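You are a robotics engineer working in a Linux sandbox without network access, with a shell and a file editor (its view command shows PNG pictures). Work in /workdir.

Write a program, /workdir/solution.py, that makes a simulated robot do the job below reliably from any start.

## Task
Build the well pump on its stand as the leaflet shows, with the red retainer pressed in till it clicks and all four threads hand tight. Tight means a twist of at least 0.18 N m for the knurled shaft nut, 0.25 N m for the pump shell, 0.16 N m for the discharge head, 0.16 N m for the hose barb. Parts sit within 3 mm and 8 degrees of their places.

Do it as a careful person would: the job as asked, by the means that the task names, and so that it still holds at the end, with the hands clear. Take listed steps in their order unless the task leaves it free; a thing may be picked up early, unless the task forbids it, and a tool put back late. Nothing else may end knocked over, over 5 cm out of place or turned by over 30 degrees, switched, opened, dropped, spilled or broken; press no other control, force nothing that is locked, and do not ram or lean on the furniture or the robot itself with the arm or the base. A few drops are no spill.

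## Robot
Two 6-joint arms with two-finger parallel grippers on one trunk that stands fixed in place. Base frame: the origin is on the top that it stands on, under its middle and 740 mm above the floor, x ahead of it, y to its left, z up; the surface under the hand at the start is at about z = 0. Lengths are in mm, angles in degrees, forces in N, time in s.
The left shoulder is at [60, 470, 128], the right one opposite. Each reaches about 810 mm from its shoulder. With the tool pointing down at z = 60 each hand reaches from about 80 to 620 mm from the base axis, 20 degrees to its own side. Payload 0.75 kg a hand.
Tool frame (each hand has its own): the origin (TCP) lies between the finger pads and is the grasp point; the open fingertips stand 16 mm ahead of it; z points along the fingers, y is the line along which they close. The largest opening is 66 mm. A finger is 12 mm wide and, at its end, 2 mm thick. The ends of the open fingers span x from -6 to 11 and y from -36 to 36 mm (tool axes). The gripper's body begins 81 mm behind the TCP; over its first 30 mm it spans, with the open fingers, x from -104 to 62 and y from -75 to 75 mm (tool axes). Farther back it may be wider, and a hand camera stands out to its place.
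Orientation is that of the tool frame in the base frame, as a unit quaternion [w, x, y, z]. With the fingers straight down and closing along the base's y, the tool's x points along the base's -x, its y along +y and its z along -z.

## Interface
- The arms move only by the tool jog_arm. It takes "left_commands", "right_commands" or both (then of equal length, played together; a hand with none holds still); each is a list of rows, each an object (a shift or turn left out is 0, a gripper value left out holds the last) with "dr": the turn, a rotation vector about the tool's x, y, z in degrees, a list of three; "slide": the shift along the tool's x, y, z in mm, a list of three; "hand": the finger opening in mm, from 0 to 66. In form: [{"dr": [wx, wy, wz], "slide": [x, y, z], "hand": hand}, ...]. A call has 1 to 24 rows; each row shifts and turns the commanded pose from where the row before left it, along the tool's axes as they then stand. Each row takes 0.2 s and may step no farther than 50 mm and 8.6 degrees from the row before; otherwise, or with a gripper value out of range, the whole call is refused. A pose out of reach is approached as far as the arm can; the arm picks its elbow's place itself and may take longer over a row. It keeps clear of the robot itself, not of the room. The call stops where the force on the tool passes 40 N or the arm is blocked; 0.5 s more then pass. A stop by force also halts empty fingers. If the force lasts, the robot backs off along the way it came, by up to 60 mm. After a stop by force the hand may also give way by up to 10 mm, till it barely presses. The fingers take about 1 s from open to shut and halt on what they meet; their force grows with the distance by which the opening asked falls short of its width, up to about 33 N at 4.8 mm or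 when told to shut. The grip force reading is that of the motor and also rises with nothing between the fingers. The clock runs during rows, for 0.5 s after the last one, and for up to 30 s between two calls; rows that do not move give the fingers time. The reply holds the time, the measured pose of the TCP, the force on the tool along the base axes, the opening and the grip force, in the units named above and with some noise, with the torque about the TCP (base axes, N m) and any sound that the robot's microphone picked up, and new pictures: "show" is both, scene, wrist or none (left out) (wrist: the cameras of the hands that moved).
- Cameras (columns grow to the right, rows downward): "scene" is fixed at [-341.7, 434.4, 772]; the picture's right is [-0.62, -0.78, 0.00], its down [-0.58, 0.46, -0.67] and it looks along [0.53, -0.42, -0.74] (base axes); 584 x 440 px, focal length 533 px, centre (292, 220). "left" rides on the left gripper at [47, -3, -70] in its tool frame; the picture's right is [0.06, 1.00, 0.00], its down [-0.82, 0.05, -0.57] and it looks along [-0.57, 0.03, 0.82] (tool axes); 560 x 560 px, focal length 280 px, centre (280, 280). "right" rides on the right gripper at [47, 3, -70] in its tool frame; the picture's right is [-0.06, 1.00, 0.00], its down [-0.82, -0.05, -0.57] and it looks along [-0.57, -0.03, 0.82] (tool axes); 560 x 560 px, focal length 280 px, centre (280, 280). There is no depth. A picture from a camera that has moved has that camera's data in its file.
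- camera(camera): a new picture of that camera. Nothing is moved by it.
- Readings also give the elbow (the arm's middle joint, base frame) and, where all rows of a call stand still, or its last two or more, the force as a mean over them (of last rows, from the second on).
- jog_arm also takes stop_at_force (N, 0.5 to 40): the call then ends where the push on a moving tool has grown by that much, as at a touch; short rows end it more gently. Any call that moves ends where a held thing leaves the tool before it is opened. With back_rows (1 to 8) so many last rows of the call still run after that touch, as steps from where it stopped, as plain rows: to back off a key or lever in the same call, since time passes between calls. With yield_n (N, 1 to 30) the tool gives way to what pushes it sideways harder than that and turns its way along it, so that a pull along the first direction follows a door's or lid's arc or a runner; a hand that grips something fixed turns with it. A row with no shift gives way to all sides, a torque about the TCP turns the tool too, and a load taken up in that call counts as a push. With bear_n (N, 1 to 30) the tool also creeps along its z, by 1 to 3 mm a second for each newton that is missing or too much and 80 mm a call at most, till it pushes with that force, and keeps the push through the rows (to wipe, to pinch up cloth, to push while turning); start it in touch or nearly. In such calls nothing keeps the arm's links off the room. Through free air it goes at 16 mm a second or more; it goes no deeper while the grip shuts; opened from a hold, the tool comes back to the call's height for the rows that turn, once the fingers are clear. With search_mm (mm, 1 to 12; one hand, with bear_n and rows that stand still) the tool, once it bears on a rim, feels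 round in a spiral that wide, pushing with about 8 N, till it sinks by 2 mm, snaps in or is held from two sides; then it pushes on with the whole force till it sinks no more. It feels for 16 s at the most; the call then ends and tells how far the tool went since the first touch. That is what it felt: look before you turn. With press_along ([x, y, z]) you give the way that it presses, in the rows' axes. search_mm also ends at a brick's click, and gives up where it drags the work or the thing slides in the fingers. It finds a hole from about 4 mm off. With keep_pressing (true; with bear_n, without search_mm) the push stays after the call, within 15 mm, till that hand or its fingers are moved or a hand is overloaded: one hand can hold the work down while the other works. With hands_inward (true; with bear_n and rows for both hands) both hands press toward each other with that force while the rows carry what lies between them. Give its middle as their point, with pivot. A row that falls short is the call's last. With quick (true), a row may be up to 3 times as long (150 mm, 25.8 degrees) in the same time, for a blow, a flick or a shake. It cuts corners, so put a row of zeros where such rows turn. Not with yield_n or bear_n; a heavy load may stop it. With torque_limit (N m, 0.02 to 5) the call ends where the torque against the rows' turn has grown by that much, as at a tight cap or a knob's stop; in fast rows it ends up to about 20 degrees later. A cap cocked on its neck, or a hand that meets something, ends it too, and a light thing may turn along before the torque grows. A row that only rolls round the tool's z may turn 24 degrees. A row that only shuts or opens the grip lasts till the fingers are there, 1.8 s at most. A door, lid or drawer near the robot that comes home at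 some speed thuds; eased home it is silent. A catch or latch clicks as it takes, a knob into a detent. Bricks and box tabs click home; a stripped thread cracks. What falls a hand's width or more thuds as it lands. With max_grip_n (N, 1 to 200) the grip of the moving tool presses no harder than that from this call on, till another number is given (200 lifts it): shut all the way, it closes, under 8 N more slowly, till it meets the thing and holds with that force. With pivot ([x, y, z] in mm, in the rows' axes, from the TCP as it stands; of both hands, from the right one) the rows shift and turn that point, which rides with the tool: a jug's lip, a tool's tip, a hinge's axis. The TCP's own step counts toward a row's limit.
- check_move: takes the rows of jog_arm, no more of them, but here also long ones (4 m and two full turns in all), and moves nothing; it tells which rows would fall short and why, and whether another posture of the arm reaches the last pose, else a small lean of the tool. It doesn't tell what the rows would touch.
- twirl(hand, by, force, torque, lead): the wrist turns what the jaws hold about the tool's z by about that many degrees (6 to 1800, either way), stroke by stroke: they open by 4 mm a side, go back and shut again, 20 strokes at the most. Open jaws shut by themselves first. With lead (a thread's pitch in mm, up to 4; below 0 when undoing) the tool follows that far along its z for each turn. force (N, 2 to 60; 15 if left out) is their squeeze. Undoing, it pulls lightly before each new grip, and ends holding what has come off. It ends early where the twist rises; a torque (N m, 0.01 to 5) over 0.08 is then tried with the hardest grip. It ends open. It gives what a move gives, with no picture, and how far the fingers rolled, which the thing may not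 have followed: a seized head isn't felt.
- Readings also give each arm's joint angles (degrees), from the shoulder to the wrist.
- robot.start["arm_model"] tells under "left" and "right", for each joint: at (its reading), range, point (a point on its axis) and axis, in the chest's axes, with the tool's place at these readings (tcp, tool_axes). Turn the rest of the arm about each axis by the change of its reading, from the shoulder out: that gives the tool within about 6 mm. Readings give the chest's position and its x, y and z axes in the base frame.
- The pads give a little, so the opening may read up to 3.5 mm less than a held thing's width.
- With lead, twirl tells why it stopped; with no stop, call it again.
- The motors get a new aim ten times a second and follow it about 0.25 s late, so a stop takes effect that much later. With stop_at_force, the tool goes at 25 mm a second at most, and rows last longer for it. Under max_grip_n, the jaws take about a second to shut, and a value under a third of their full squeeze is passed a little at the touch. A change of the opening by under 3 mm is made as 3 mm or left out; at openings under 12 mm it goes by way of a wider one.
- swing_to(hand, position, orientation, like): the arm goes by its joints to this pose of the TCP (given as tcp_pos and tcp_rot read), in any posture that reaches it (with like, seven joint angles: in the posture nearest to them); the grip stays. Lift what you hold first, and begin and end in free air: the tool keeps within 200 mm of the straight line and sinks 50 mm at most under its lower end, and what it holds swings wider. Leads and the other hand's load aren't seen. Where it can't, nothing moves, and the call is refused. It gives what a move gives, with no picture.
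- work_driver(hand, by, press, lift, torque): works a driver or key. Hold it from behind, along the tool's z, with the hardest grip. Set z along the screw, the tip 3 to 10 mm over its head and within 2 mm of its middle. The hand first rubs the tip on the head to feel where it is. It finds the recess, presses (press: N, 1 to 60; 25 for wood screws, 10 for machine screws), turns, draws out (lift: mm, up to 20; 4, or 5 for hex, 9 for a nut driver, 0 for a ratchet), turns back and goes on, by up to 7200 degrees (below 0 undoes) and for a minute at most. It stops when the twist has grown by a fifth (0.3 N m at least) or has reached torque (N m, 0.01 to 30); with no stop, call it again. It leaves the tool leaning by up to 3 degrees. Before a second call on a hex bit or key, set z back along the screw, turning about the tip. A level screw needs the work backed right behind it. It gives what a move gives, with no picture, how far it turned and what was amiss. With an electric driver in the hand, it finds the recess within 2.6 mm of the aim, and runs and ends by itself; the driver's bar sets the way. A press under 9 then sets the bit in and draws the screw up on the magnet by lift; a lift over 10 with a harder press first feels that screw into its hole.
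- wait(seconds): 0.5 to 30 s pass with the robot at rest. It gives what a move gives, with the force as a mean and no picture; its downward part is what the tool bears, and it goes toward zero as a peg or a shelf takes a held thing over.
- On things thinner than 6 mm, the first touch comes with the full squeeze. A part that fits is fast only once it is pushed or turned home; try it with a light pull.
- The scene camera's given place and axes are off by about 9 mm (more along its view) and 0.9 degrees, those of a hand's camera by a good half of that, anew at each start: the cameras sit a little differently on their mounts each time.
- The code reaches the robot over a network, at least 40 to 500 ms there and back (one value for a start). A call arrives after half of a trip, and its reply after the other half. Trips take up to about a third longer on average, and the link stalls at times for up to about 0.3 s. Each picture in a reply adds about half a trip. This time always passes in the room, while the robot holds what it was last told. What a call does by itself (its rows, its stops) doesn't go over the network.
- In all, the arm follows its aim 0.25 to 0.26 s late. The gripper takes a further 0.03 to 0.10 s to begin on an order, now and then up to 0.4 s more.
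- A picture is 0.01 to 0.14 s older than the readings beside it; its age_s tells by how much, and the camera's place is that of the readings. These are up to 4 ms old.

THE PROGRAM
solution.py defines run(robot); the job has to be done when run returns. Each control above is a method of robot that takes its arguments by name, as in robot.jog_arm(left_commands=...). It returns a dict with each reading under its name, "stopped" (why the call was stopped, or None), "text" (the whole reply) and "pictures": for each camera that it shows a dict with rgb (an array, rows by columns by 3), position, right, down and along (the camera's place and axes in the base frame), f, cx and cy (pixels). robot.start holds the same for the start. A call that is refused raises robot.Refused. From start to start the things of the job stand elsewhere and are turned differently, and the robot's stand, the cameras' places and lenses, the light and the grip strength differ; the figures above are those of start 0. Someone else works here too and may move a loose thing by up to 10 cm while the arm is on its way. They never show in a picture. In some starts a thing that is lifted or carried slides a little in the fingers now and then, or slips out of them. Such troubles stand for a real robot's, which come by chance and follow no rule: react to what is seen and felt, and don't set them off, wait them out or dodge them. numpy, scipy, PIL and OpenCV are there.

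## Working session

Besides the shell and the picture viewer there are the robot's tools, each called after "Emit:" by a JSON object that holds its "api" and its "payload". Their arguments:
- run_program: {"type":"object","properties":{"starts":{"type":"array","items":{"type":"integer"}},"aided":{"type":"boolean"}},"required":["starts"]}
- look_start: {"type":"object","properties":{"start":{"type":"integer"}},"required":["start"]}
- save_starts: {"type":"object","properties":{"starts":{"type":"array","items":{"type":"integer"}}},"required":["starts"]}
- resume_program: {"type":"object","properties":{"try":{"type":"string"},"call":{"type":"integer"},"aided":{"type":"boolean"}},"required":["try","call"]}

Start 0 reads:
time: 0.0
left_tcp_pos: [297.1, 295.4, 292.6]
left_tcp_rot: [-0.007, 0.001, 1.0, 0.005]
left_contact_force: [0.2, 0.1, 0.1]
left_ft_torque: [0.02, 0.0, 0.04]
left_width: 66.1
left_grip_force: 0.0
left_joint angles: [36.4, -10.5, 0.0, 89.3, 0.0, 102.3, 36.2]
left_elbow: [62.8, 468.1, 434.1]
right_tcp_pos: [348.3, -48.3, 225.0]
right_tcp_rot: [-0.007, -0.004, 1.0, -0.01]
right_contact_force: [0.6, -0.3, 0.5]
right_ft_torque: [0.02, -0.01, 0.01]
right_width: 66.1
right_grip_force: 0.1
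right_joint angles: [55.6, 38.2, 0.0, 32.7, 0.1, 110.5, 55.1]
right_elbow: [191.0, -277.9, 326.9]
chest position: [-0.1, -0.3, 128.0]
chest axes: [[1.0, -0.0002, 0.0], [0.0002, 1.0, 0.0], [0.0, 0.0, 1.0]]
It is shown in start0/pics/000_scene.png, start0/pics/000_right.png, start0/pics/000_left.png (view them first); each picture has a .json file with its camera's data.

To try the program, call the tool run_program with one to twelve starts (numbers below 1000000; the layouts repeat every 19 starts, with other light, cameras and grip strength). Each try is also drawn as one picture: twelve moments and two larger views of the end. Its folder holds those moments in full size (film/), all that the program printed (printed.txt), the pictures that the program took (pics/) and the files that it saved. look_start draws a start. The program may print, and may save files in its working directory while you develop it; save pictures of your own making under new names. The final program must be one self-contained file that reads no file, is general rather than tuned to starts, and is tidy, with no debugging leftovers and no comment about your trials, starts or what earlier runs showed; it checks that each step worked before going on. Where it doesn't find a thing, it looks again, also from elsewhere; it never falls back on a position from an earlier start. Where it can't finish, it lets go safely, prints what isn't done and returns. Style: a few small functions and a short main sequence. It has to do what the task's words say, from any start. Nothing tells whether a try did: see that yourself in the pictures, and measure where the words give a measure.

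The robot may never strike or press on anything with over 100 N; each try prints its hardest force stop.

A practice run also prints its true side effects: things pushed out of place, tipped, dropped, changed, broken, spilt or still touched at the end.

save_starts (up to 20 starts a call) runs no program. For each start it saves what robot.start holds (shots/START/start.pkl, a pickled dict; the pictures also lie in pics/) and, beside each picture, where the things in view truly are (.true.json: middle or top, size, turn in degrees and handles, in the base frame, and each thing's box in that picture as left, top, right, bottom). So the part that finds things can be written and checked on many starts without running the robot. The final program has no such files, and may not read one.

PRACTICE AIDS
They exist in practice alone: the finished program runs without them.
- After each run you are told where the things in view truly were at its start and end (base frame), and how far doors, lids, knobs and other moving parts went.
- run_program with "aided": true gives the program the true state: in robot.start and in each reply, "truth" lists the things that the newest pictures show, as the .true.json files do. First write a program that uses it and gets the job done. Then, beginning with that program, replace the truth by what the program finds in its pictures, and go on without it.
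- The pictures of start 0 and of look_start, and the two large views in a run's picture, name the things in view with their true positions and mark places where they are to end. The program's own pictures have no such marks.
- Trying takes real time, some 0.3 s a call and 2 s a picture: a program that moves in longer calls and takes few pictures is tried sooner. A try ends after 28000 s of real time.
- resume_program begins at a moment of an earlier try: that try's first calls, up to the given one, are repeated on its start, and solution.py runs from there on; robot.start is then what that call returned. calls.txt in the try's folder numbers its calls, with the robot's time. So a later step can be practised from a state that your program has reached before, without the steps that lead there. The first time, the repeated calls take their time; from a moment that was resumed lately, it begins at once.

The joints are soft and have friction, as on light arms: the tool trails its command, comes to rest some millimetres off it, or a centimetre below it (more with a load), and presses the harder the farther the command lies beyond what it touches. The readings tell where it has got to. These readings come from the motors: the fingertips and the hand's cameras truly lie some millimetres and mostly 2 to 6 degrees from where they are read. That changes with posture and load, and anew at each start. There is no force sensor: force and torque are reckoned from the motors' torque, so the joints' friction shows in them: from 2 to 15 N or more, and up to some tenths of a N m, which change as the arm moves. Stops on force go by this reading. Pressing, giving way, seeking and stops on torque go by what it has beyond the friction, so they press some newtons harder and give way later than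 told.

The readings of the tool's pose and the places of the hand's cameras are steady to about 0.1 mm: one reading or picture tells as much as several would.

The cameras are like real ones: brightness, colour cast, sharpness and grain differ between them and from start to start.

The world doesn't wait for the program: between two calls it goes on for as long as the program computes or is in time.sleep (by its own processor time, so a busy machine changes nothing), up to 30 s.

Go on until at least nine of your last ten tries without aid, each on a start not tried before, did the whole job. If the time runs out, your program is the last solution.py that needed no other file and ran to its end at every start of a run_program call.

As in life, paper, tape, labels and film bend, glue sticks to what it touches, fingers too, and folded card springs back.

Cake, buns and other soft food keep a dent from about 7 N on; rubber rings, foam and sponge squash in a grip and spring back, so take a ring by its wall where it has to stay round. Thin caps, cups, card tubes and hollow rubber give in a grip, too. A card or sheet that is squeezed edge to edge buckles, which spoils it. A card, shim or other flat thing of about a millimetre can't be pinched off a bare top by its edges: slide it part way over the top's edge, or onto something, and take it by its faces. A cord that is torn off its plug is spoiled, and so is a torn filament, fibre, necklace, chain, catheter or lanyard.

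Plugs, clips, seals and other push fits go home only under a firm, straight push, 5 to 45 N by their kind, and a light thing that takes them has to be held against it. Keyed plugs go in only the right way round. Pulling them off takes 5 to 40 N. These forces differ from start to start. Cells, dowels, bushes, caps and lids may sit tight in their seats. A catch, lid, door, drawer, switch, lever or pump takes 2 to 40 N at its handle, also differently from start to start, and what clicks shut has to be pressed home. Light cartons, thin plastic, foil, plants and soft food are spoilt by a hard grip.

```bash
cd /workdir; ls -laR . | head -60; nproc; free -g; python3 -c "import numpy, scipy, cv2, PIL; print(numpy.__version__, scipy.__version__, cv2.__version__, PIL.__version__)"; python3 --version
```

```text
.:
total 16
drwxr-xr-x  4 agent agent 4096 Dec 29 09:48 .
drwxr-xr-x 22 root  root  4096 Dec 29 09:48 ..
drwxr-xr-x  2 agent agent 4096 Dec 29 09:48 pics
drwxr-xr-x  3 agent agent 4096 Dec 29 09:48 start0

./pics:
total 8
drwxr-xr-x 2 agent agent 4096 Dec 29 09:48 .
drwxr-xr-x 4 agent agent 4096 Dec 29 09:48 ..

./start0:
total 12
drwxr-xr-x 3 agent agent 4096 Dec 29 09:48 .
drwxr-xr-x 4 agent agent 4096 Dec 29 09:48 ..
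drwxr-xr-x 2 agent agent 4096 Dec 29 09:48 pics

./start0/pics:
total 1160
drwxr-xr-x 2 agent agent   4096 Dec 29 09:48 .
drwxr-xr-x 3 agent agent   4096 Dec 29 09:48 ..
-rw-r--r-- 1 agent agent    194 Jan  1  1970 000_left.json
-rw-r--r-- 1 agent agent 368240 Jan  1  1970 000_left.png
-rw-r--r-- 1 agent agent    196 Jan  1  1970 000_right.json
-rw-r--r-- 1 agent agent 422801 Jan  1  1970 000_right.png
-rw-r--r-- 1 agent agent    197 Jan  1  1970 000_scene.json
-rw-r--r-- 1 agent agent 370346 Jan  1  1970 000_scene.png
2
               total        used        free      shared  buff/cache   available
Mem:               3           0           3           0           0           3
Swap:              0           0           0
2.3.5 1.16.1 4.12.0 12.3.0
Python 3.13.15
```

View /workdir/start0/pics/000_scene.png

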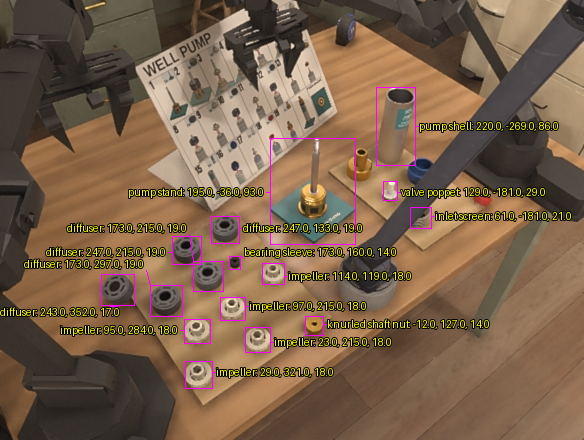

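View /workdir/start0/pics/000_right.png

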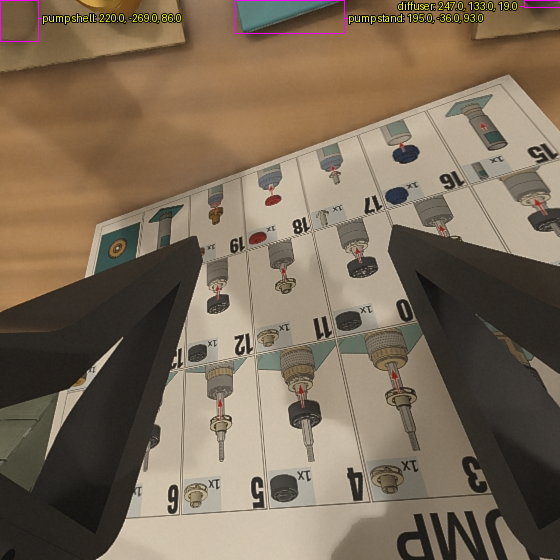

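View /workdir/start0/pics/000_left.png

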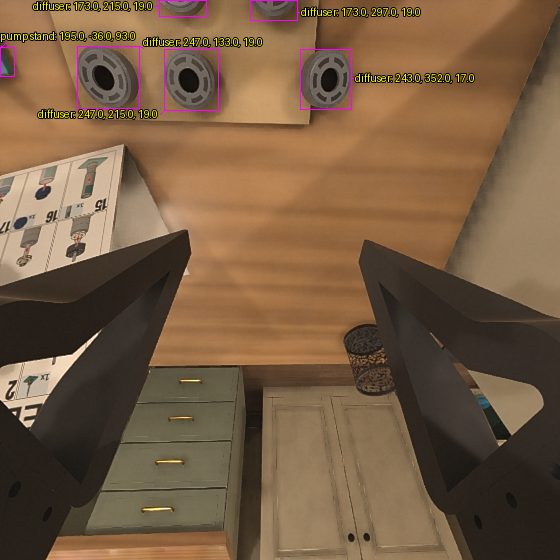

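Emit:
{"api": "save_starts", "payload": {"starts": [0,1,2,3,4,5,6,7,8,9,10,11,12,13,14,15,16,17,18]}}

```text
shots/0: start.pkl, pics/000_scene.true.json, pics/000_right.true.json, pics/000_left.true.json
shots/1: start.pkl, pics/000_scene.true.json, pics/000_right.true.json, pics/000_left.true.json
shots/2: start.pkl, pics/000_scene.true.json, pics/000_right.true.json, pics/000_left.true.json
shots/3: start.pkl, pics/000_scene.true.json, pics/000_right.true.json, pics/000_left.true.json
shots/4: start.pkl, pics/000_scene.true.json, pics/000_right.true.json, pics/000_left.true.json
shots/5: start.pkl, pics/000_scene.true.json, pics/000_right.true.json, pics/000_left.true.json
shots/6: start.pkl, pics/000_scene.true.json, pics/000_right.true.json, pics/000_left.true.json
shots/7: start.pkl, pics/000_scene.true.json, pics/000_right.true.json, pics/000_left.true.json
shots/8: start.pkl, pics/000_scene.true.json, pics/000_right.true.json, pics/000_left.true.json
shots/9: start.pkl, pics/000_scene.true.json, pics/000_right.true.json, pics/000_left.true.json
shots/10: start.pkl, pics/000_scene.true.json, pics/000_right.true.json, pics/000_left.true.json
shots/11: start.pkl, pics/000_scene.true.json, pics/000_right.true.json, pics/000_left.true.json
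shots/12: start.pkl, pics/000_scene.true.json, pics/000_right.true.json, pics/000_left.true.json
shots/13: start.pkl, pics/000_scene.true.json, pics/000_right.true.json, pics/000_left.true.json
shots/14: start.pkl, pics/000_scene.true.json, pics/000_right.true.json, pics/000_left.true.json
shots/15: start.pkl, pics/000_scene.true.json, pics/000_right.true.json, pics/000_left.true.json
shots/16: start.pkl, pics/000_scene.true.json, pics/000_right.true.json, pics/000_left.true.json
shots/17: start.pkl, pics/000_scene.true.json, pics/000_right.true.json, pics/000_left.true.json
shots/18: start.pkl, pics/000_scene.true.json, pics/000_right.true.json, pics/000_left.true.json
```

```bash
cd /workdir; cat start0/pics/*.json; ls -R shots | head -40; pip list 2>/dev/null
```

```text
{"position": [251.2, 291.7, 363.9], "right": [-0.058, 0.9983, 0.0119], "down": [0.8252, 0.0413, 0.5635], "along": [0.5619, 0.0425, -0.8261], "f": 280.3, "cx": 280.0, "cy": 280.0, "age_s": 0.042}{"position": [301.5, -44.6, 294.7], "right": [0.0507, 0.9985, -0.021], "down": [0.8256, -0.0301, 0.5634], "along": [0.5619, -0.0459, -0.8259], "f": 280.3, "cx": 280.0, "cy": 280.0, "age_s": 0.044}{"position": [-341.7, 434.4, 772.0], "right": [-0.6218, -0.7832, 0.0], "down": [-0.5779, 0.4588, -0.6749], "along": [0.5286, -0.4197, -0.7379], "f": 533.2, "cx": 292.0, "cy": 220.0, "age_s": 0.056}shots:
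0
1
10
11
12
13
14
15
16
17
18
2
3
4
5
6
7
8
9

shots/0:
pics
start.pkl

shots/0/pics:
000_left.json
000_left.png
000_left.true.json
000_right.json
000_right.png
000_right.true.json
000_scene.json
000_scene.png
000_scene.true.json

shots/1:
pics
start.pkl
```

```bash
cd /workdir; cat shots/0/pics/000_scene.true.json; echo; python3 -c "
import pickle
s=pickle.load(open('shots/0/start.pkl','rb'))
for k,v in s.items():
    if k=='pictures':
        for c,p in v.items(): print(c,{a:(b if a!='rgb' else b.shape) for a,b in p.items()})
    else: print(k,':',v)
"
```

```text
{"time_s": 0.0, "things": [{"name": "pump stand", "centre": [195.0, -36.0, 93.0], "size": [120.0, 120.0, 186.0], "yaw": -82.0, "tilt": 0, "foot_top_z": [0.0, 186.0], "box": [270, 138, 355, 244]}, {"name": "impeller", "centre": [95.0, 284.0, 18.0], "size": [39.0, 40.0, 20.0], "yaw": 66.0, "tilt": 0, "foot_top_z": [8.0, 28.0], "box": [184, 319, 210, 343]}, {"name": "diffuser", "centre": [243.0, 352.0, 17.0], "size": [49.0, 49.0, 22.0], "yaw": 162.0, "tilt": 14, "foot_top_z": [-2.0, 35.0], "box": [101, 274, 134, 305]}, {"name": "impeller", "centre": [97.0, 215.0, 18.0], "size": [39.0, 40.0, 20.0], "yaw": -90.0, "tilt": 0, "foot_top_z": [8.0, 28.0], "box": [220, 297, 245, 320]}, {"name": "diffuser", "centre": [247.0, 215.0, 19.0], "size": [49.0, 49.0, 22.0], "yaw": -90.0, "tilt": 0, "foot_top_z": [8.0, 31.0], "box": [172, 236, 201, 264]}, {"name": "impeller", "centre": [114.0, 119.0, 18.0], "size": [39.0, 40.0, 20.0], "yaw": 12.0, "tilt": 0, "foot_top_z": [8.0, 28.0], "box": [262, 263, 284, 284]}, {"name": "diffuser", "centre": [247.0, 133.0, 19.0], "size": [49.0, 49.0, 22.0], "yaw": -90.0, "tilt": 0, "foot_top_z": [8.0, 31.0], "box": [211, 216, 239, 243]}, {"name": "impeller", "centre": [29.0, 321.0, 18.0], "size":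 [39.0, 40.0, 20.0], "yaw": -173.0, "tilt": 0, "foot_top_z": [8.0, 28.0], "box": [185, 361, 212, 388]}, {"name": "diffuser", "centre": [173.0, 297.0, 19.0], "size": [49.0, 49.0, 22.0], "yaw": -90.0, "tilt": 0, "foot_top_z": [8.0, 31.0], "box": [150, 285, 182, 316]}, {"name": "impeller", "centre": [23.0, 215.0, 18.0], "size": [39.0, 40.0, 20.0], "yaw": -90.0, "tilt": 0, "foot_top_z": [8.0, 28.0], "box": [245, 327, 270, 352]}, {"name": "diffuser", "centre": [173.0, 215.0, 19.0], "size": [49.0, 49.0, 22.0], "yaw": -90.0, "tilt": 0, "foot_top_z": [8.0, 31.0], "box": [193, 261, 223, 291]}, {"name": "inlet screen", "centre": [61.0, -181.0, 21.0], "size": [56.0, 56.0, 26.0], "yaw": -61.0, "tilt": 0, "foot_top_z": [8.0, 34.0], "box": [410, 207, 431, 228]}, {"name": "bearing sleeve", "centre": [173.0, 160.0, 14.0], "size": [19.0, 19.0, 12.0], "yaw": 19.0, "tilt": 0, "foot_top_z": [8.0, 20.0], "box": [229, 256, 240, 269]}, {"name": "valve poppet", "centre": [129.0, -181.0, 29.0], "size": [28.0, 28.0, 42.0], "yaw": -89.0, "tilt": 0, "foot_top_z": [8.0, 50.0], "box": [383, 181, 397, 200]}, {"name": "knurled shaft nut", "centre": [-12.0, 127.0, 14.0], "size": [28.0, 28.0, 12.0], "yaw": 169.0, "tilt": 0, "foot_top_z": [8.0, 20.0], "box": [305, 316, 323, 335]}, {"name": "pump shell", "centre": [220.0, -269.0, 86.0], "size": [56.0, 56.0, 156.0], "yaw": -89.0, "tilt": 0, "foot_top_z": [8.0, 164.0], "box": [376, 87, 415, 165]}]}
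stopped : None
text : time: 0.0
left_tcp_pos: [297.1, 295.4, 292.6]
left_tcp_rot: [-0.007, 0.001, 1.0, 0.005]
left_contact_force: [0.2, 0.1, 0.1]
left_ft_torque: [0.02, 0.0, 0.04]
left_width: 66.1
left_grip_force: 0.0
left_joint angles: [36.4, -10.5, 0.0, 89.3, 0.0, 102.3, 36.2]
left_elbow: [62.8, 468.1, 434.1]
right_tcp_pos: [348.3, -48.3, 225.0]
right_tcp_rot: [-0.007, -0.004, 1.0, -0.01]
right_contact_force: [0.6, -0.3, 0.5]
right_ft_torque: [0.02, -0.01, 0.01]
right_width: 66.1
right_grip_force: 0.1
right_joint angles: [55.6, 38.2, 0.0, 32.7, 0.1, 110.5, 55.1]
right_elbow: [191.0, -277.9, 326.9]
chest position: [-0.1, -0.3, 128.0]
chest axes: [[1.0, -0.0002, 0.0], [0.0002, 1.0, 0.0], [0.0, 0.0, 1.0]]
time : 0.0
left_tcp_pos : [297.1, 295.4, 292.6]
left_tcp_rot : [-0.007, 0.001, 1.0, 0.005]
left_contact_force : [0.2, 0.1, 0.1]
left_ft_torque : [0.02, 0.0, 0.04]
left_width : 66.1
left_grip_force : 0.0
left_joint angles : [36.4, -10.5, 0.0, 89.3, 0.0, 102.3, 36.2]
left_elbow : [62.8, 468.1, 434.1]
right_tcp_pos : [348.3, -48.3, 225.0]
right_tcp_rot : [-0.007, -0.004, 1.0, -0.01]
right_contact_force : [0.6, -0.3, 0.5]
right_ft_torque : [0.02, -0.01, 0.01]
right_width : 66.1
right_grip_force : 0.1
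right_joint angles : [55.6, 38.2, 0.0, 32.7, 0.1, 110.5, 55.1]
right_elbow : [191.0, -277.9, 326.9]
chest position : [-0.1, -0.3, 128.0]
chest axes : [[1.0, -0.0002, 0.0], [0.0002, 1.0, 0.0], [0.0, 0.0, 1.0]]
scene {'position': array([-341.7,  434.4,  772. ]), 'right': array([-0.6218, -0.7832,  0.    ]), 'down': array([-0.5779,  0.4588, -0.6749]), 'along': array([ 0.5286, -0.4197, -0.7379]), 'f': 533.2, 'cx': 292.0, 'cy': 220.0, 'age_s': 0.056, 'rgb': (440, 584, 3)}
right {'position': array([301.5, -44.6, 294.7]), 'right': array([ 0.0507,  0.9985, -0.021 ]), 'down': array([ 0.8256, -0.0301,  0.5634]), 'along': array([ 0.5619, -0.0459, -0.8259]), 'f': 280.3, 'cx': 280.0, 'cy': 280.0, 'age_s': 0.044, 'rgb': (560, 560, 3)}
left {'position': array([251.2, 291.7, 363.9]), 'right': array([-0.058 ,  0.9983,  0.0119]), 'down': array([0.8252, 0.0413, 0.5635]), 'along': array([ 0.5619,  0.0425, -0.8261]), 'f': 280.3, 'cx': 280.0, 'cy': 280.0, 'age_s': 0.042, 'rgb': (560, 560, 3)}
arm_model : {'left': {'at': [36.38, -10.52, 0.01, 89.3, 0.0, 102.28, 36.24], 'range': [[-175.0, 175.0], [-104.0, 70.0], [0.0, 0.0], [2.0, 178.0], [-175.0, 175.0], [-105.0, 126.0], [-175.0, 175.0]], 'point': [[60.0, 470.0, -48.0], [60.0, 470.0, 0.0], [60.0, 470.0, 0.0], [63.0, 467.8, 305.9], [221.0, 351.4, 344.8], [299.9, 293.2, 364.3], [298.4, 294.4, 259.5]], 'axis': [[0.0, 0.0, -1.0], [0.5931, 0.8051, 0.0], [0.0, 0.0, 0.0], [0.5931, 0.8051, 0.0], [-0.7897, 0.5818, -0.1946], [0.5931, 0.8051, 0.0], [0.0148, -0.0109, 0.9998]], 'slides': [False, False, False, False, False, False, False], 'tcp': [297.1, 295.4, 164.5], 'tool_axes': [[-0.9999, 0.0016, 0.014], [0.0017, 0.9999, 0.0109], [-0.014, 0.0109, -0.9998]]}, 'right': {'at': [55.61, 38.25, 0.0, 32.72, 0.07, 110.49, 55.08], 'range': [[-175.0, 175.0], [-104.0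, 70.0], [0.0, 0.0], [2.0, 178.0], [-175.0, 175.0], [-105.0, 126.0], [-175.0, 175.0]], 'point': [[60.0, -470.0, -48.0], [60.0, -470.0, 0.0], [60.0, -470.0, 0.0], [191.3, -278.2, 198.8], [298.1, -122.1, 264.0], [351.5, -44.1, 296.6], [349.9, -46.3, 191.9]], 'axis': [[0.0, 0.0, 1.0], [-0.8252, 0.5649, 0.0], [0.0, 0.0, 0.0], [-0.8252, 0.5649, 0.0], [0.534, 0.7801, 0.3261], [-0.8254, 0.5646, 0.0011], [-0.0152, -0.0203, -0.9997]], 'slides': [False, False, False, False, False, False, False], 'tcp': [348.6, -48.2, 96.9], 'tool_axes': [[-0.9999, -0.0086, 0.0146], [-0.0089, 0.9998, -0.0202], [-0.0144, -0.0203, -0.9997]]}}
```

```bash
cd /workdir; mkdir -p tmp; python3 -c "
from PIL import Image
import numpy as np
for k in range(0,19,6):
    ims=[Image.open(f'shots/{i}/pics/000_scene.png') for i in range(k,min(k+6,19))]
    W=Image.new('RGB',(584*3,440*2))
    for j,im in enumerate(ims): W.paste(im,(584*(j%3),440*(j//3)))
    W.save(f'tmp/m{k}.png')
Image.open('shots/0/pics/000_scene.png').resize((584*3,440*3),Image.LANCZOS).save('tmp/s0.png')
"
```

```text
(no output)
```

View /workdir/tmp/s0.png

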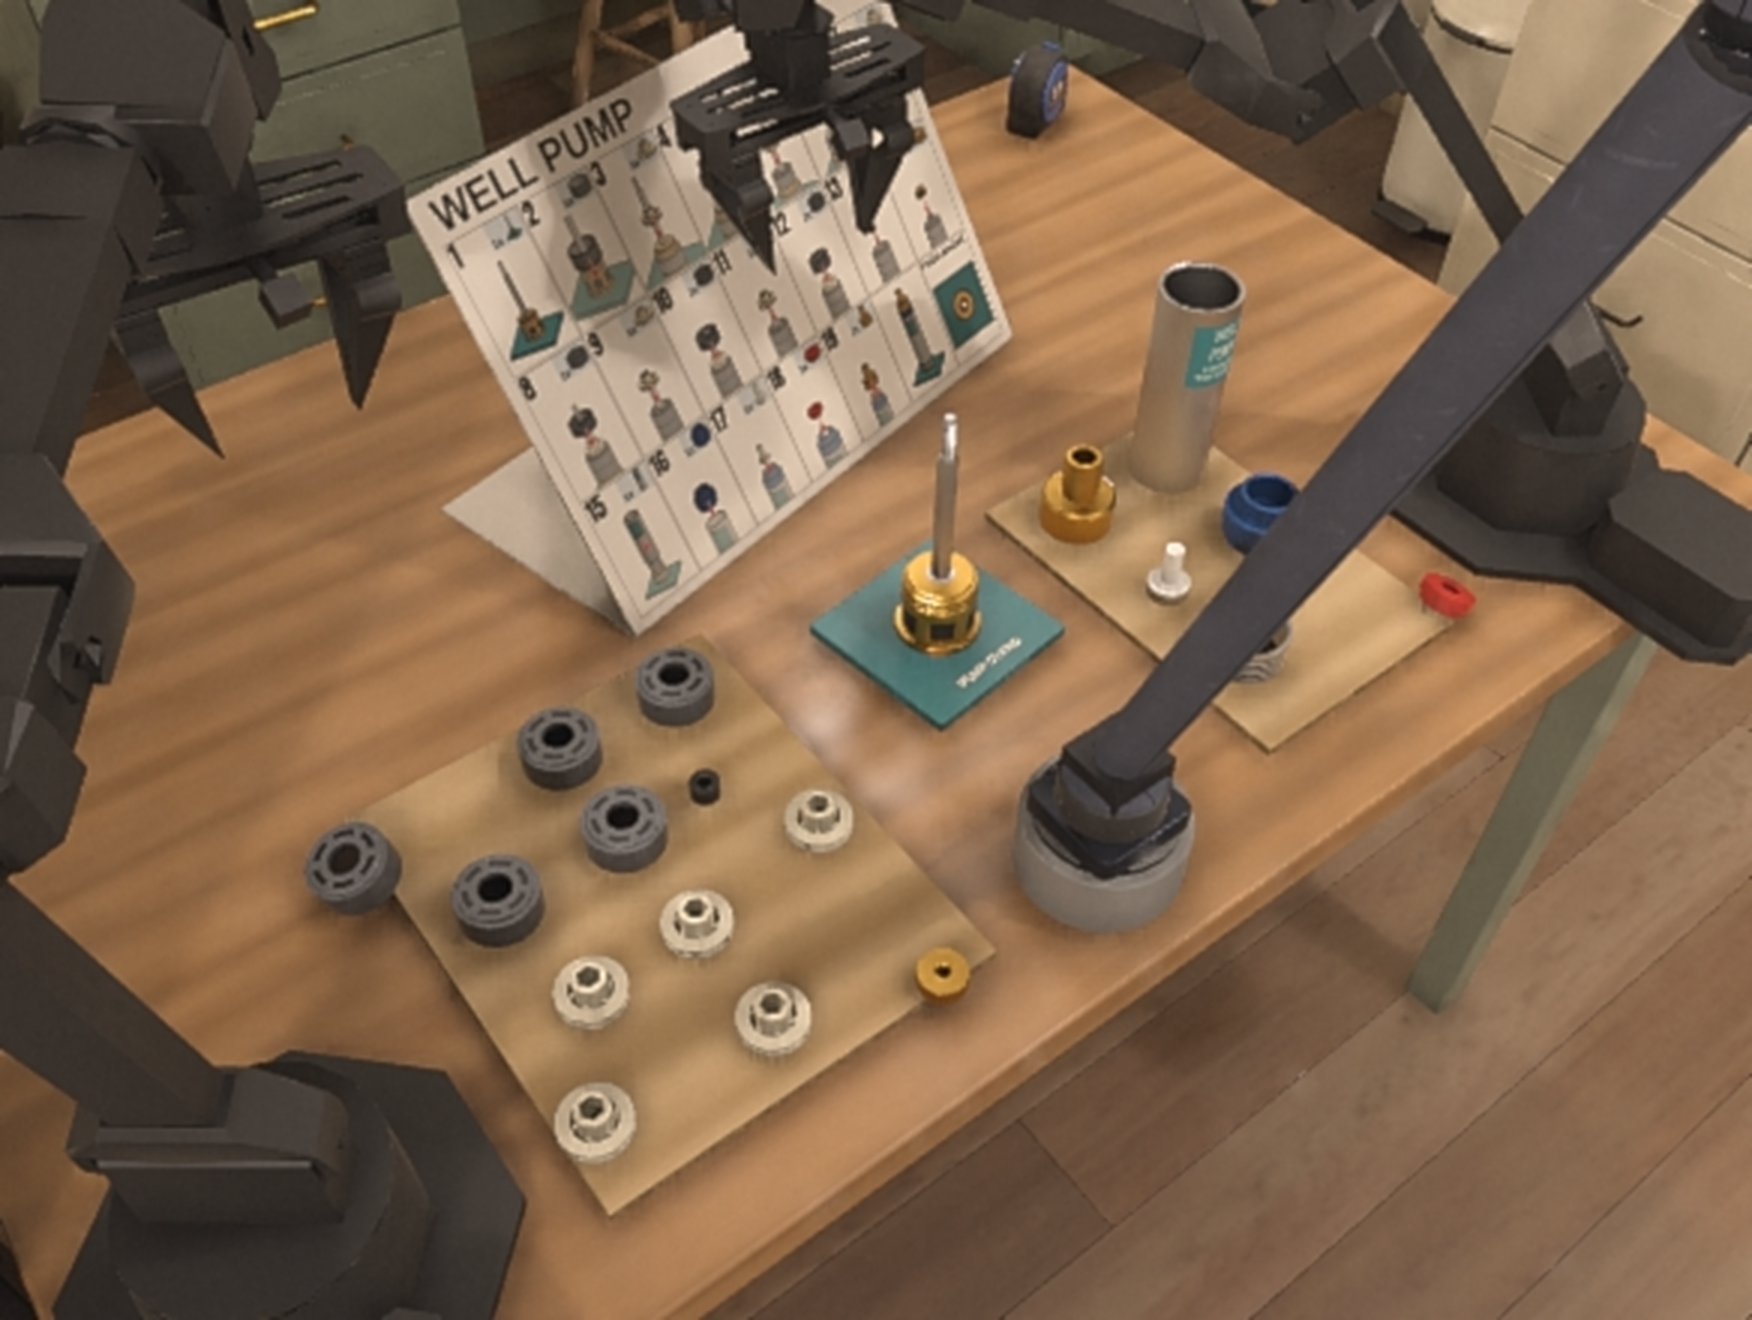

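View /workdir/tmp/m0.png

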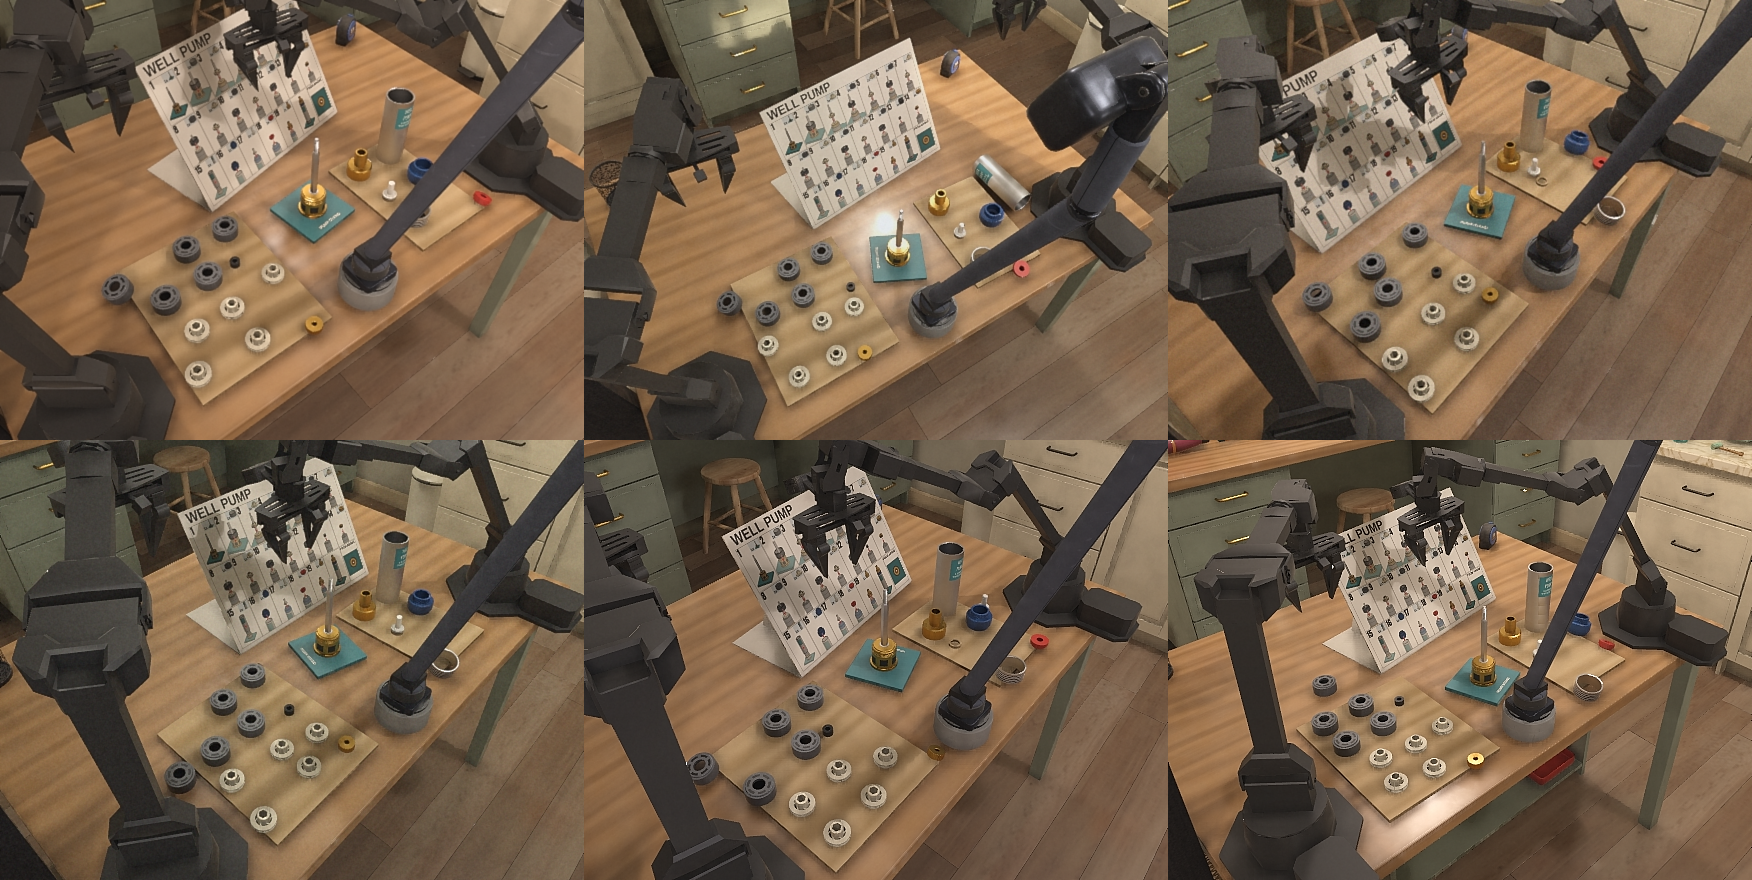

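View /workdir/tmp/m6.png

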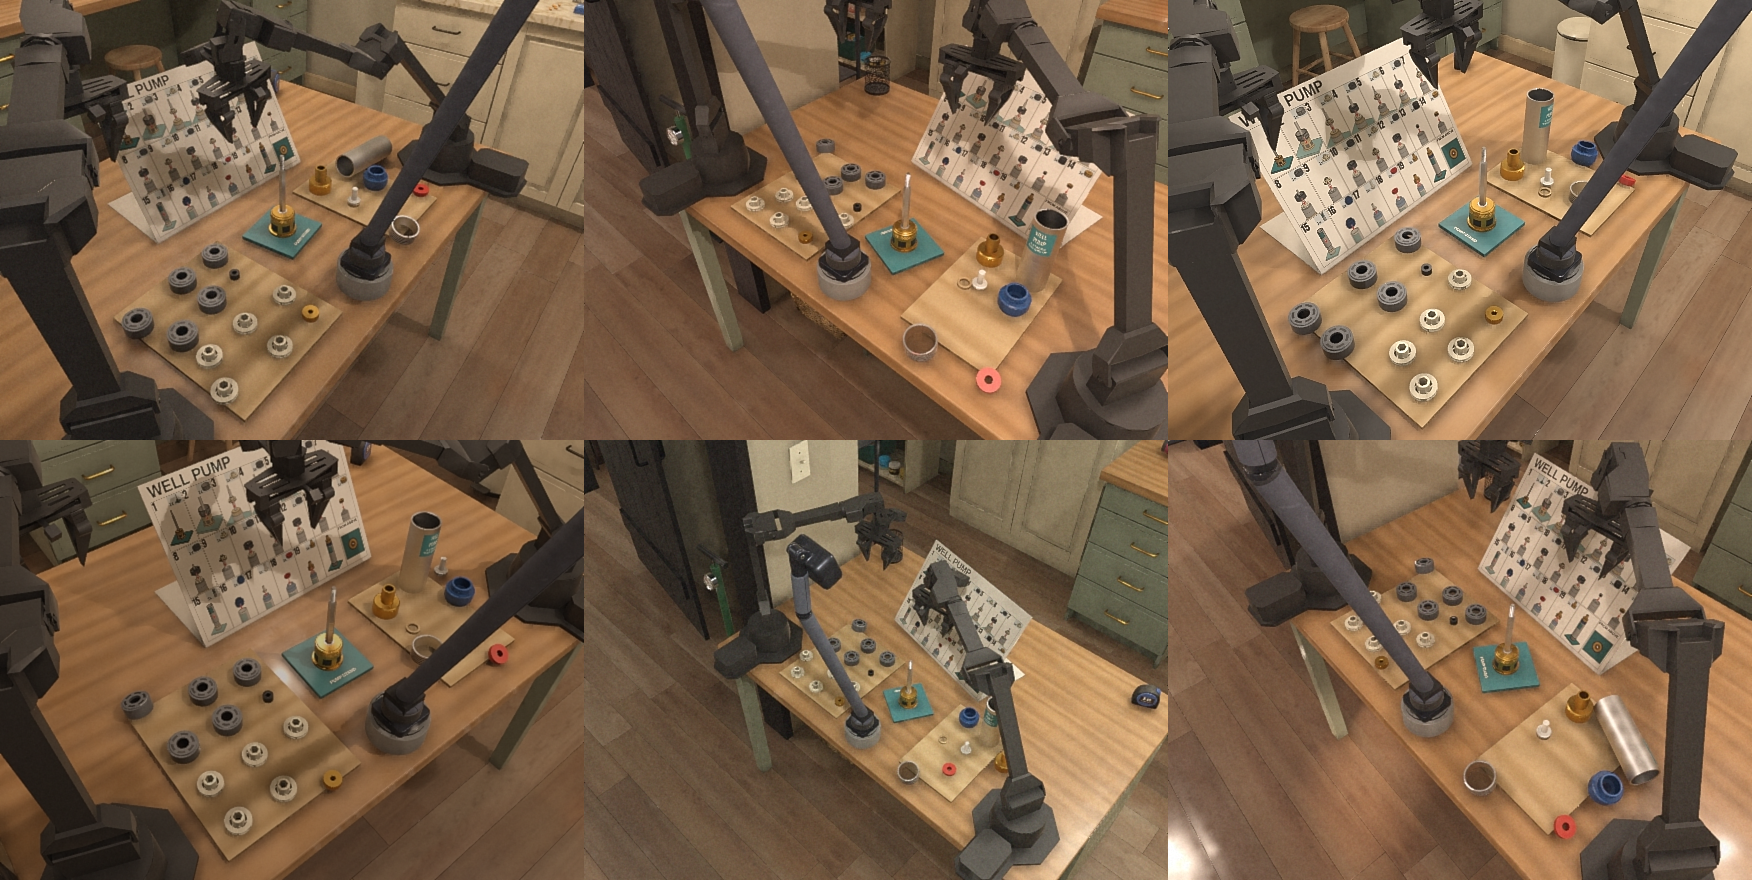

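View /workdir/tmp/m12.png

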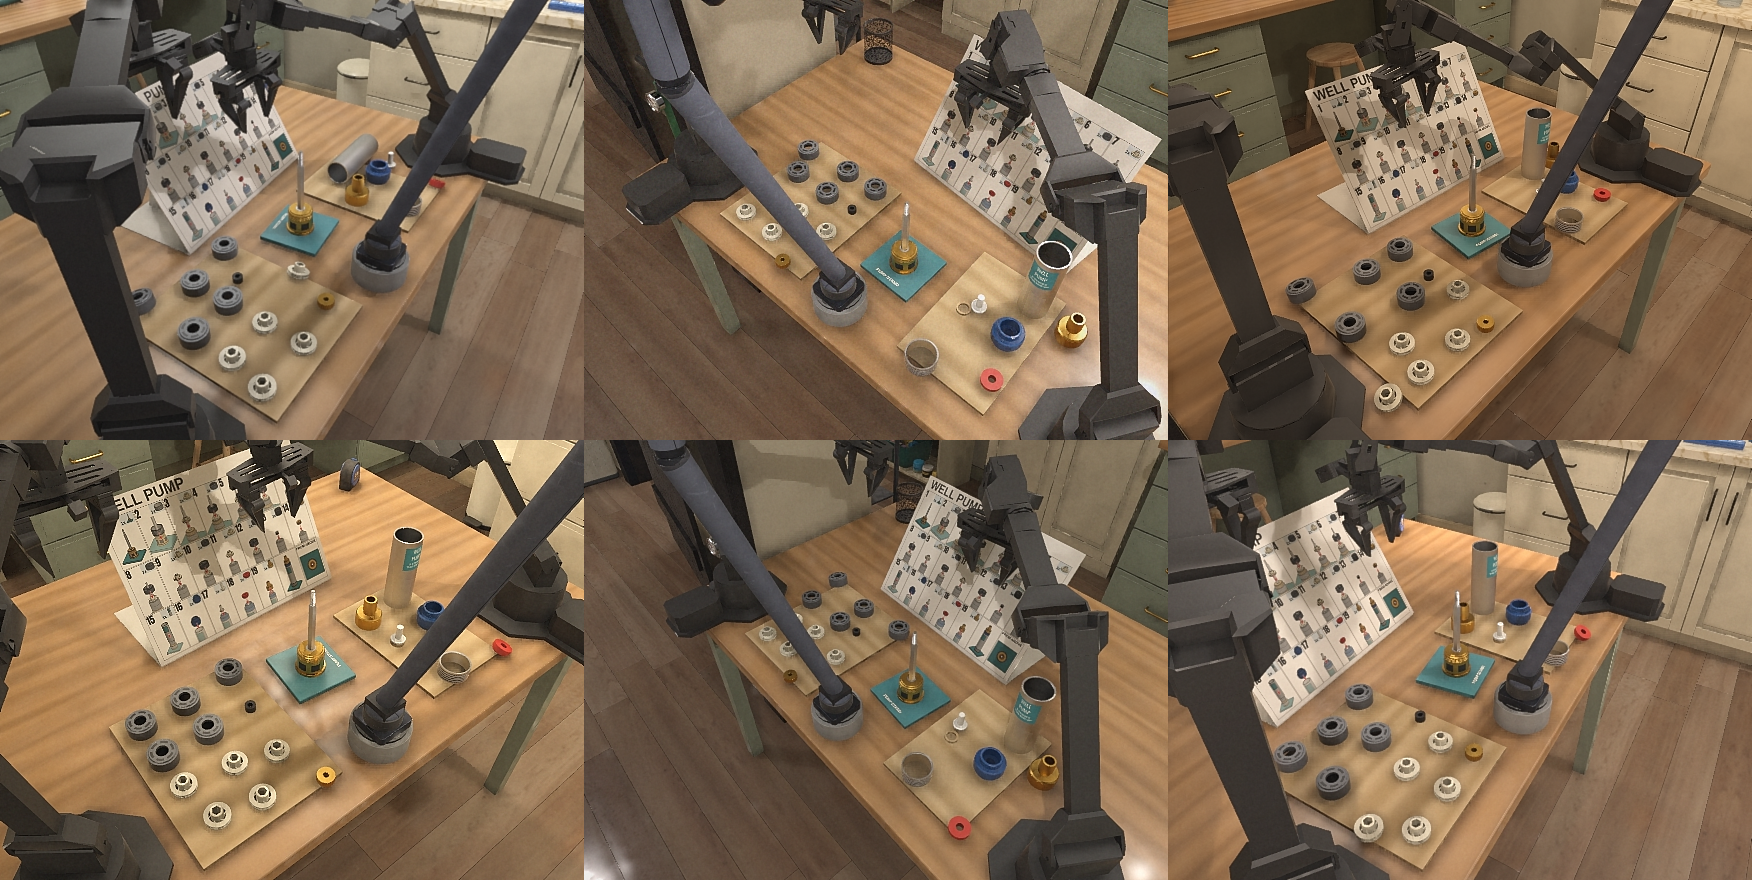

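```bash
cd /workdir; python3 -c "
import json,pickle
for i in range(19):
    seen={}
    for c in ['scene','left','right']:
        for t in json.load(open(f'shots/{i}/pics/000_{c}.true.json'))['things']:
            seen[(t['name'],tuple(t.get('centre',[])))]=t
    s=pickle.load(open(f'shots/{i}/start.pkl','rb'))
    print('---',i,s['left_tcp_pos'],s['right_tcp_pos'],s['scene']['position'], s['chest position'])
    for k in sorted(seen):
        t=seen[k]
        print('   ',t['name'][:10].ljust(10),[int(v) for v in t['centre']],t['yaw'],t['tilt'],t['foot_top_z'], t['size'] if i<2 or t['name'] not in('diffuser','impeller') else '') if (t['name'] not in('diffuser','impeller') or t['tilt']>0) else None
"
```

```text
Traceback (most recent call last):
  File "<string>", line 9, in <module>
    print('---',i,s['left_tcp_pos'],s['right_tcp_pos'],s['scene']['position'], s['chest position'])
                                                       ~^^^^^^^^^
KeyError: 'scene'
```

```bash
cd /workdir; python3 -c "
import json,pickle
for i in range(19):
    seen={}
    for c in ['scene','left','right']:
        for t in json.load(open(f'shots/{i}/pics/000_{c}.true.json'))['things']:
            seen[(t['name'],tuple(t.get('centre',[])))]=t
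    s=pickle.load(open(f'shots/{i}/start.pkl','rb'))
    print('---',i,s['left_tcp_pos'],s['right_tcp_pos'],s['pictures']['scene']['position'], s['chest position'])
    print('  '+'; '.join('%s %s y%d t%d z%s'%(t['name'].split()[-1][:5],[int(v) for v in t['centre']],t['yaw'],t['tilt'],[int(v) for v in t['foot_top_z']]) for t in [seen[k] for k in sorted(seen)] if (t['name'] not in('diffuser','impeller') or t['tilt']>0)).replace(', ',','))
sizes={}
for i in range(19):
    for c in ['scene','left','right']:
        for t in json.load(open(f'shots/{i}/pics/000_{c}.true.json'))['things']:
            sizes.setdefault(t['name'],set()).add(tuple(t['size']))
print(sizes)
"
```

```text
--- 0 [297.1, 295.4, 292.6] [348.3, -48.3, 225.0] [-341.7  434.4  772. ] [-0.1, -0.3, 128.0]
  sleev [173,160,14] y19 t0 z[8,20]; diffu [243,352,17] y162 t14 z[-2,35]; scree [61,-181,21] y-61 t0 z[8,34]; nut [-12,127,14] y169 t0 z[8,20]; shell [220,-269,86] y-89 t0 z[8,164]; stand [195,-36,93] y-82 t0 z[0,186]; poppe [129,-181,29] y-89 t0 z[8,50]
--- 1 [285.1, 306.9, 312.3] [396.9, -469.8, 305.8] [-292.7  319.8  949.2] [0.0, -0.1, 127.9]
  sleev [141,117,14] y11 t0 z[8,20]; diffu [238,358,16] y87 t11 z[0,32]; scree [44,-171,21] y-92 t0 z[8,34]; nut [-2,164,14] y-159 t0 z[8,20]; shell [199,-348,28] y2 t90 z[0,56]; stand [156,-13,93] y154 t0 z[0,186]; poppe [134,-173,29] y-92 t0 z[8,50]
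--- 2 [348.9, 276.0, 227.9] [286.6, -16.8, 225.2] [-222.5  537.7  745.7] [0.1, -0.1, 128.3]
  sleev [148,148,14] y105 t0 z[8,20]; diffu [271,321,19] y-152 t1 z[8,31]; scree [-20,-186,18] y-105 t10 z[-1,37]; nut [43,126,14] y37 t0 z[8,20]; shell [225,-270,86] y-90 t0 z[8,164]; stand [186,-30,93] y-158 t0 z[0,186]; poppe [165,-190,29] y139 t0 z[8,50]
--- 3 [301.1, 291.6, 344.0] [285.7, -24.4, 224.9] [-274.1  570.1  704.6] [0.0, 0.0, 127.9]
  sleev [148,144,14] y-65 t0 z[8,20]; scree [6,-148,19] y-39 t13 z[0,38]; nut [23,133,14] y-90 t0 z[8,20]; shell [225,-270,86] y-90 t0 z[8,164]; stand [208,-32,93] y163 t0 z[0,186]; poppe [135,-180,29] y-90 t0 z[8,50]
--- 4 [391.8, 356.6, 263.9] [288.4, 0.0, 228.7] [-275.9  561.6  698.4] [-0.1, 0.1, 128.0]
  sleev [169,167,14] y9 t0 z[8,20]; diffu [267,358,16] y-178 t11 z[0,32]; scree [2,-173,21] y156 t0 z[8,34]; nut [-1,81,11] y165 t23 z[-1,23]; shell [225,-270,86] y-90 t0 z[8,164]; stand [210,-36,93] y19 t0 z[0,186]; poppe [160,-334,21] y115 t0 z[0,42]
--- 5 [345.4, 235.4, 226.8] [344.6, -68.0, 224.6] [-580.4  689.6  779.2] [0.0, 0.0, 128.2]
  sleev [211,149,14] y-51 t0 z[8,20]; scree [-16,-159,18] y-180 t11 z[0,36]; nut [-14,151,14] y101 t0 z[8,20]; shell [225,-270,86] y-90 t0 z[8,164]; stand [154,-28,93] y-69 t0 z[0,186]; poppe [135,-180,29] y-90 t0 z[8,50]
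--- 6 [308.4, 283.1, 282.6] [287.3, -3.5, 225.2] [-277.4  588.9  646.4] [0.3, -0.2, 127.9]
  sleev [187,144,14] y-20 t0 z[8,20]; scree [1,-155,19] y-160 t13 z[-3,41]; nut [23,133,14] y-90 t0 z[8,20]; shell [201,-329,34] y-166 t95 z[-7,75]; stand [200,-13,93] y-83 t0 z[0,186]; poppe [135,-180,29] y-90 t0 z[8,50]
--- 7 [277.7, 220.9, 326.6] [281.5, -59.0, 265.4] [-407.  -433.1  672.3] [0.0, 0.1, 128.0]
  sleev [164,118,14] y-69 t0 z[8,20]; diffu [293,350,15] y59 t10 z[-1,32]; scree [-26,-198,17] y-69 t9 z[-1,35]; nut [23,133,14] y-90 t0 z[8,20]; shell [225,-270,86] y-90 t0 z[8,164]; stand [144,-29,93] y159 t0 z[0,186]; poppe [148,-204,29] y139 t0 z[8,50]
--- 8 [377.9, 280.8, 253.3] [282.2, -54.5, 276.3] [-268.7  544.7  682.9] [-0.0, 0.1, 127.9]
  sleev [173,133,14] y-90 t0 z[8,20]; scree [67,-215,21] y-84 t0 z[8,34]; nut [23,133,14] y-90 t0 z[8,20]; shell [225,-270,86] y-90 t0 z[8,164]; stand [177,-25,93] y177 t0 z[0,186]; poppe [148,-206,29] y-10 t0 z[8,50]
--- 9 [398.2, 333.5, 254.1] [287.5, -9.3, 225.5] [-278.9  448.6  771.5] [-0.1, -0.1, 127.9]
  sleev [173,133,14] y-90 t0 z[8,20]; diffu [291,316,18] y146 t17 z[-3,38]; scree [75,-151,21] y-106 t0 z[8,34]; nut [-12,148,14] y-6 t0 z[8,20]; shell [225,-270,86] y-90 t0 z[8,164]; stand [176,-2,93] y-93 t0 z[0,186]; poppe [216,-348,21] y51 t0 z[0,42]
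--- 10 [357.4, 284.3, 255.6] [287.7, -7.7, 225.0] [-711.4 -696.2 1378.1] [-0.1, 0.1, 128.1]
  sleev [173,133,14] y-90 t0 z[8,20]; diffu [295,301,17] y-76 t15 z[-2,36]; scree [-15,-183,18] y-33 t11 z[-2,39]; nut [30,122,14] y167 t0 z[8,20]; shell [225,-270,86] y-90 t0 z[8,164]; stand [168,-20,93] y148 t0 z[0,186]; poppe [147,-248,29] y173 t0 z[8,50]
--- 11 [350.6, 227.4, 228.0] [348.0, -48.8, 225.2] [-290.7 -429.5  801.5] [0.1, 0.2, 128.1]
  sleev [198,154,14] y168 t0 z[8,20]; diffu [267,348,17] y-57 t14 z[-3,36]; scree [-19,-171,18] y102 t10 z[-1,37]; nut [3,160,14] y168 t0 z[8,20]; shell [225,-293,36] y152 t90 z[8,64]; stand [197,-15,93] y-123 t0 z[0,186]; poppe [135,-180,29] y-90 t0 z[8,50]
--- 12 [285.5, 209.9, 317.8] [286.4, -21.2, 225.8] [-237.7  620.4  618.9] [-0.0, -0.1, 128.1]
  sleev [196,162,14] y129 t0 z[8,20]; diffu [297,297,17] y143 t14 z[-2,36]; impel [117,85,17] y-37 t22 z[-3,37]; scree [32,-200,21] y20 t0 z[8,34]; nut [38,123,14] y64 t0 z[8,20]; shell [206,-283,36] y140 t90 z[8,64]; stand [184,-22,93] y97 t0 z[0,186]; poppe [138,-344,21] y-56 t0 z[0,42]
--- 13 [362.8, 357.0, 228.5] [347.8, -51.0, 225.2] [-334.  -381.8  835.4] [0.1, 0.0, 128.1]
  sleev [173,133,14] y-90 t0 z[8,20]; head [135,-270,29] y-90 t0 z[8,50]; scree [6,-184,21] y-5 t0 z[8,34]; nut [-12,143,14] y167 t0 z[8,20]; shell [225,-270,86] y-90 t0 z[8,164]; stand [141,-35,93] y-92 t0 z[0,186]; poppe [153,-200,29] y135 t0 z[8,50]
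--- 14 [407.5, 400.8, 249.1] [286.6, 1.8, 224.6] [-379.   604.5  669.3] [0.2, 0.1, 128.1]
  sleev [110,143,14] y25 t0 z[8,20]; diffu [249,322,16] y73 t13 z[-2,34]; head [85,-270,29] y-90 t0 z[8,50]; impel [-21,359,14] y-105 t13 z[-1,29]; scree [5,-159,21] y-163 t0 z[8,34]; nut [-40,161,14] y-65 t0 z[8,20]; shell [175,-270,86] y-90 t0 z[8,164]; stand [142,-13,93] y-98 t0 z[0,186]
--- 15 [297.8, 294.9, 322.6] [347.0, -53.5, 225.2] [-326.6  433.5  721.6] [0.1, 0.1, 128.0]
  sleev [173,133,14] y-90 t0 z[8,20]; scree [20,-204,21] y-95 t0 z[8,34]; nut [-9,120,14] y-1 t0 z[8,20]; shell [225,-270,86] y-90 t0 z[8,164]; stand [185,-7,93] y-6 t0 z[0,186]; poppe [135,-180,29] y-90 t0 z[8,50]
--- 16 [304.6, 287.2, 293.1] [348.3, -49.8, 224.5] [-322.2 -470.8  758.6] [0.1, -0.1, 128.0]
  sleev [182,165,14] y154 t0 z[8,20]; diffu [273,353,16] y-49 t12 z[-2,34]; scree [31,-191,21] y-160 t0 z[8,34]; nut [-12,150,14] y31 t0 z[8,20]; shell [225,-270,86] y-90 t0 z[8,164]; stand [149,-52,93] y-96 t0 z[0,186]; poppe [165,-174,29] y86 t0 z[8,50]
--- 17 [312.0, 279.7, 334.3] [345.1, -65.7, 224.4] [-229.4  626.2  639.1] [-0.1, -0.0, 127.9]
  sleev [143,109,14] y163 t0 z[8,20]; scree [10,-176,21] y123 t0 z[8,34]; nut [23,133,14] y-90 t0 z[8,20]; shell [222,-265,86] y-90 t0 z[8,164]; stand [158,-40,93] y-82 t0 z[0,186]; poppe [132,-175,29] y-90 t0 z[8,50]
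--- 18 [311.1, 351.8, 287.0] [394.7, -470.3, 202.0] [-362.8  519.3 1242.2] [-0.0, 0.0, 128.0]
  sleev [87,152,14] y105 t0 z[8,20]; scree [-5,-180,21] y-90 t0 z[8,34]; nut [-27,133,14] y-90 t0 z[8,20]; shell [166,-279,36] y136 t90 z[8,64]; stand [138,-25,93] y65 t0 z[0,186]; poppe [85,-180,29] y-90 t0 z[8,50]
{'pump stand': {(120.0, 120.0, 186.0)}, 'impeller': {(39.0, 40.0, 20.0)}, 'diffuser': {(49.0, 49.0, 22.0)}, 'inlet screen': {(56.0, 56.0, 26.0)}, 'bearing sleeve': {(19.0, 19.0, 12.0)}, 'valve poppet': {(28.0, 28.0, 42.0)}, 'knurled shaft nut': {(28.0, 28.0, 12.0)}, 'pump shell': {(56.0, 56.0, 156.0)}, 'discharge head': {(56.0, 56.0, 42.0)}}
```

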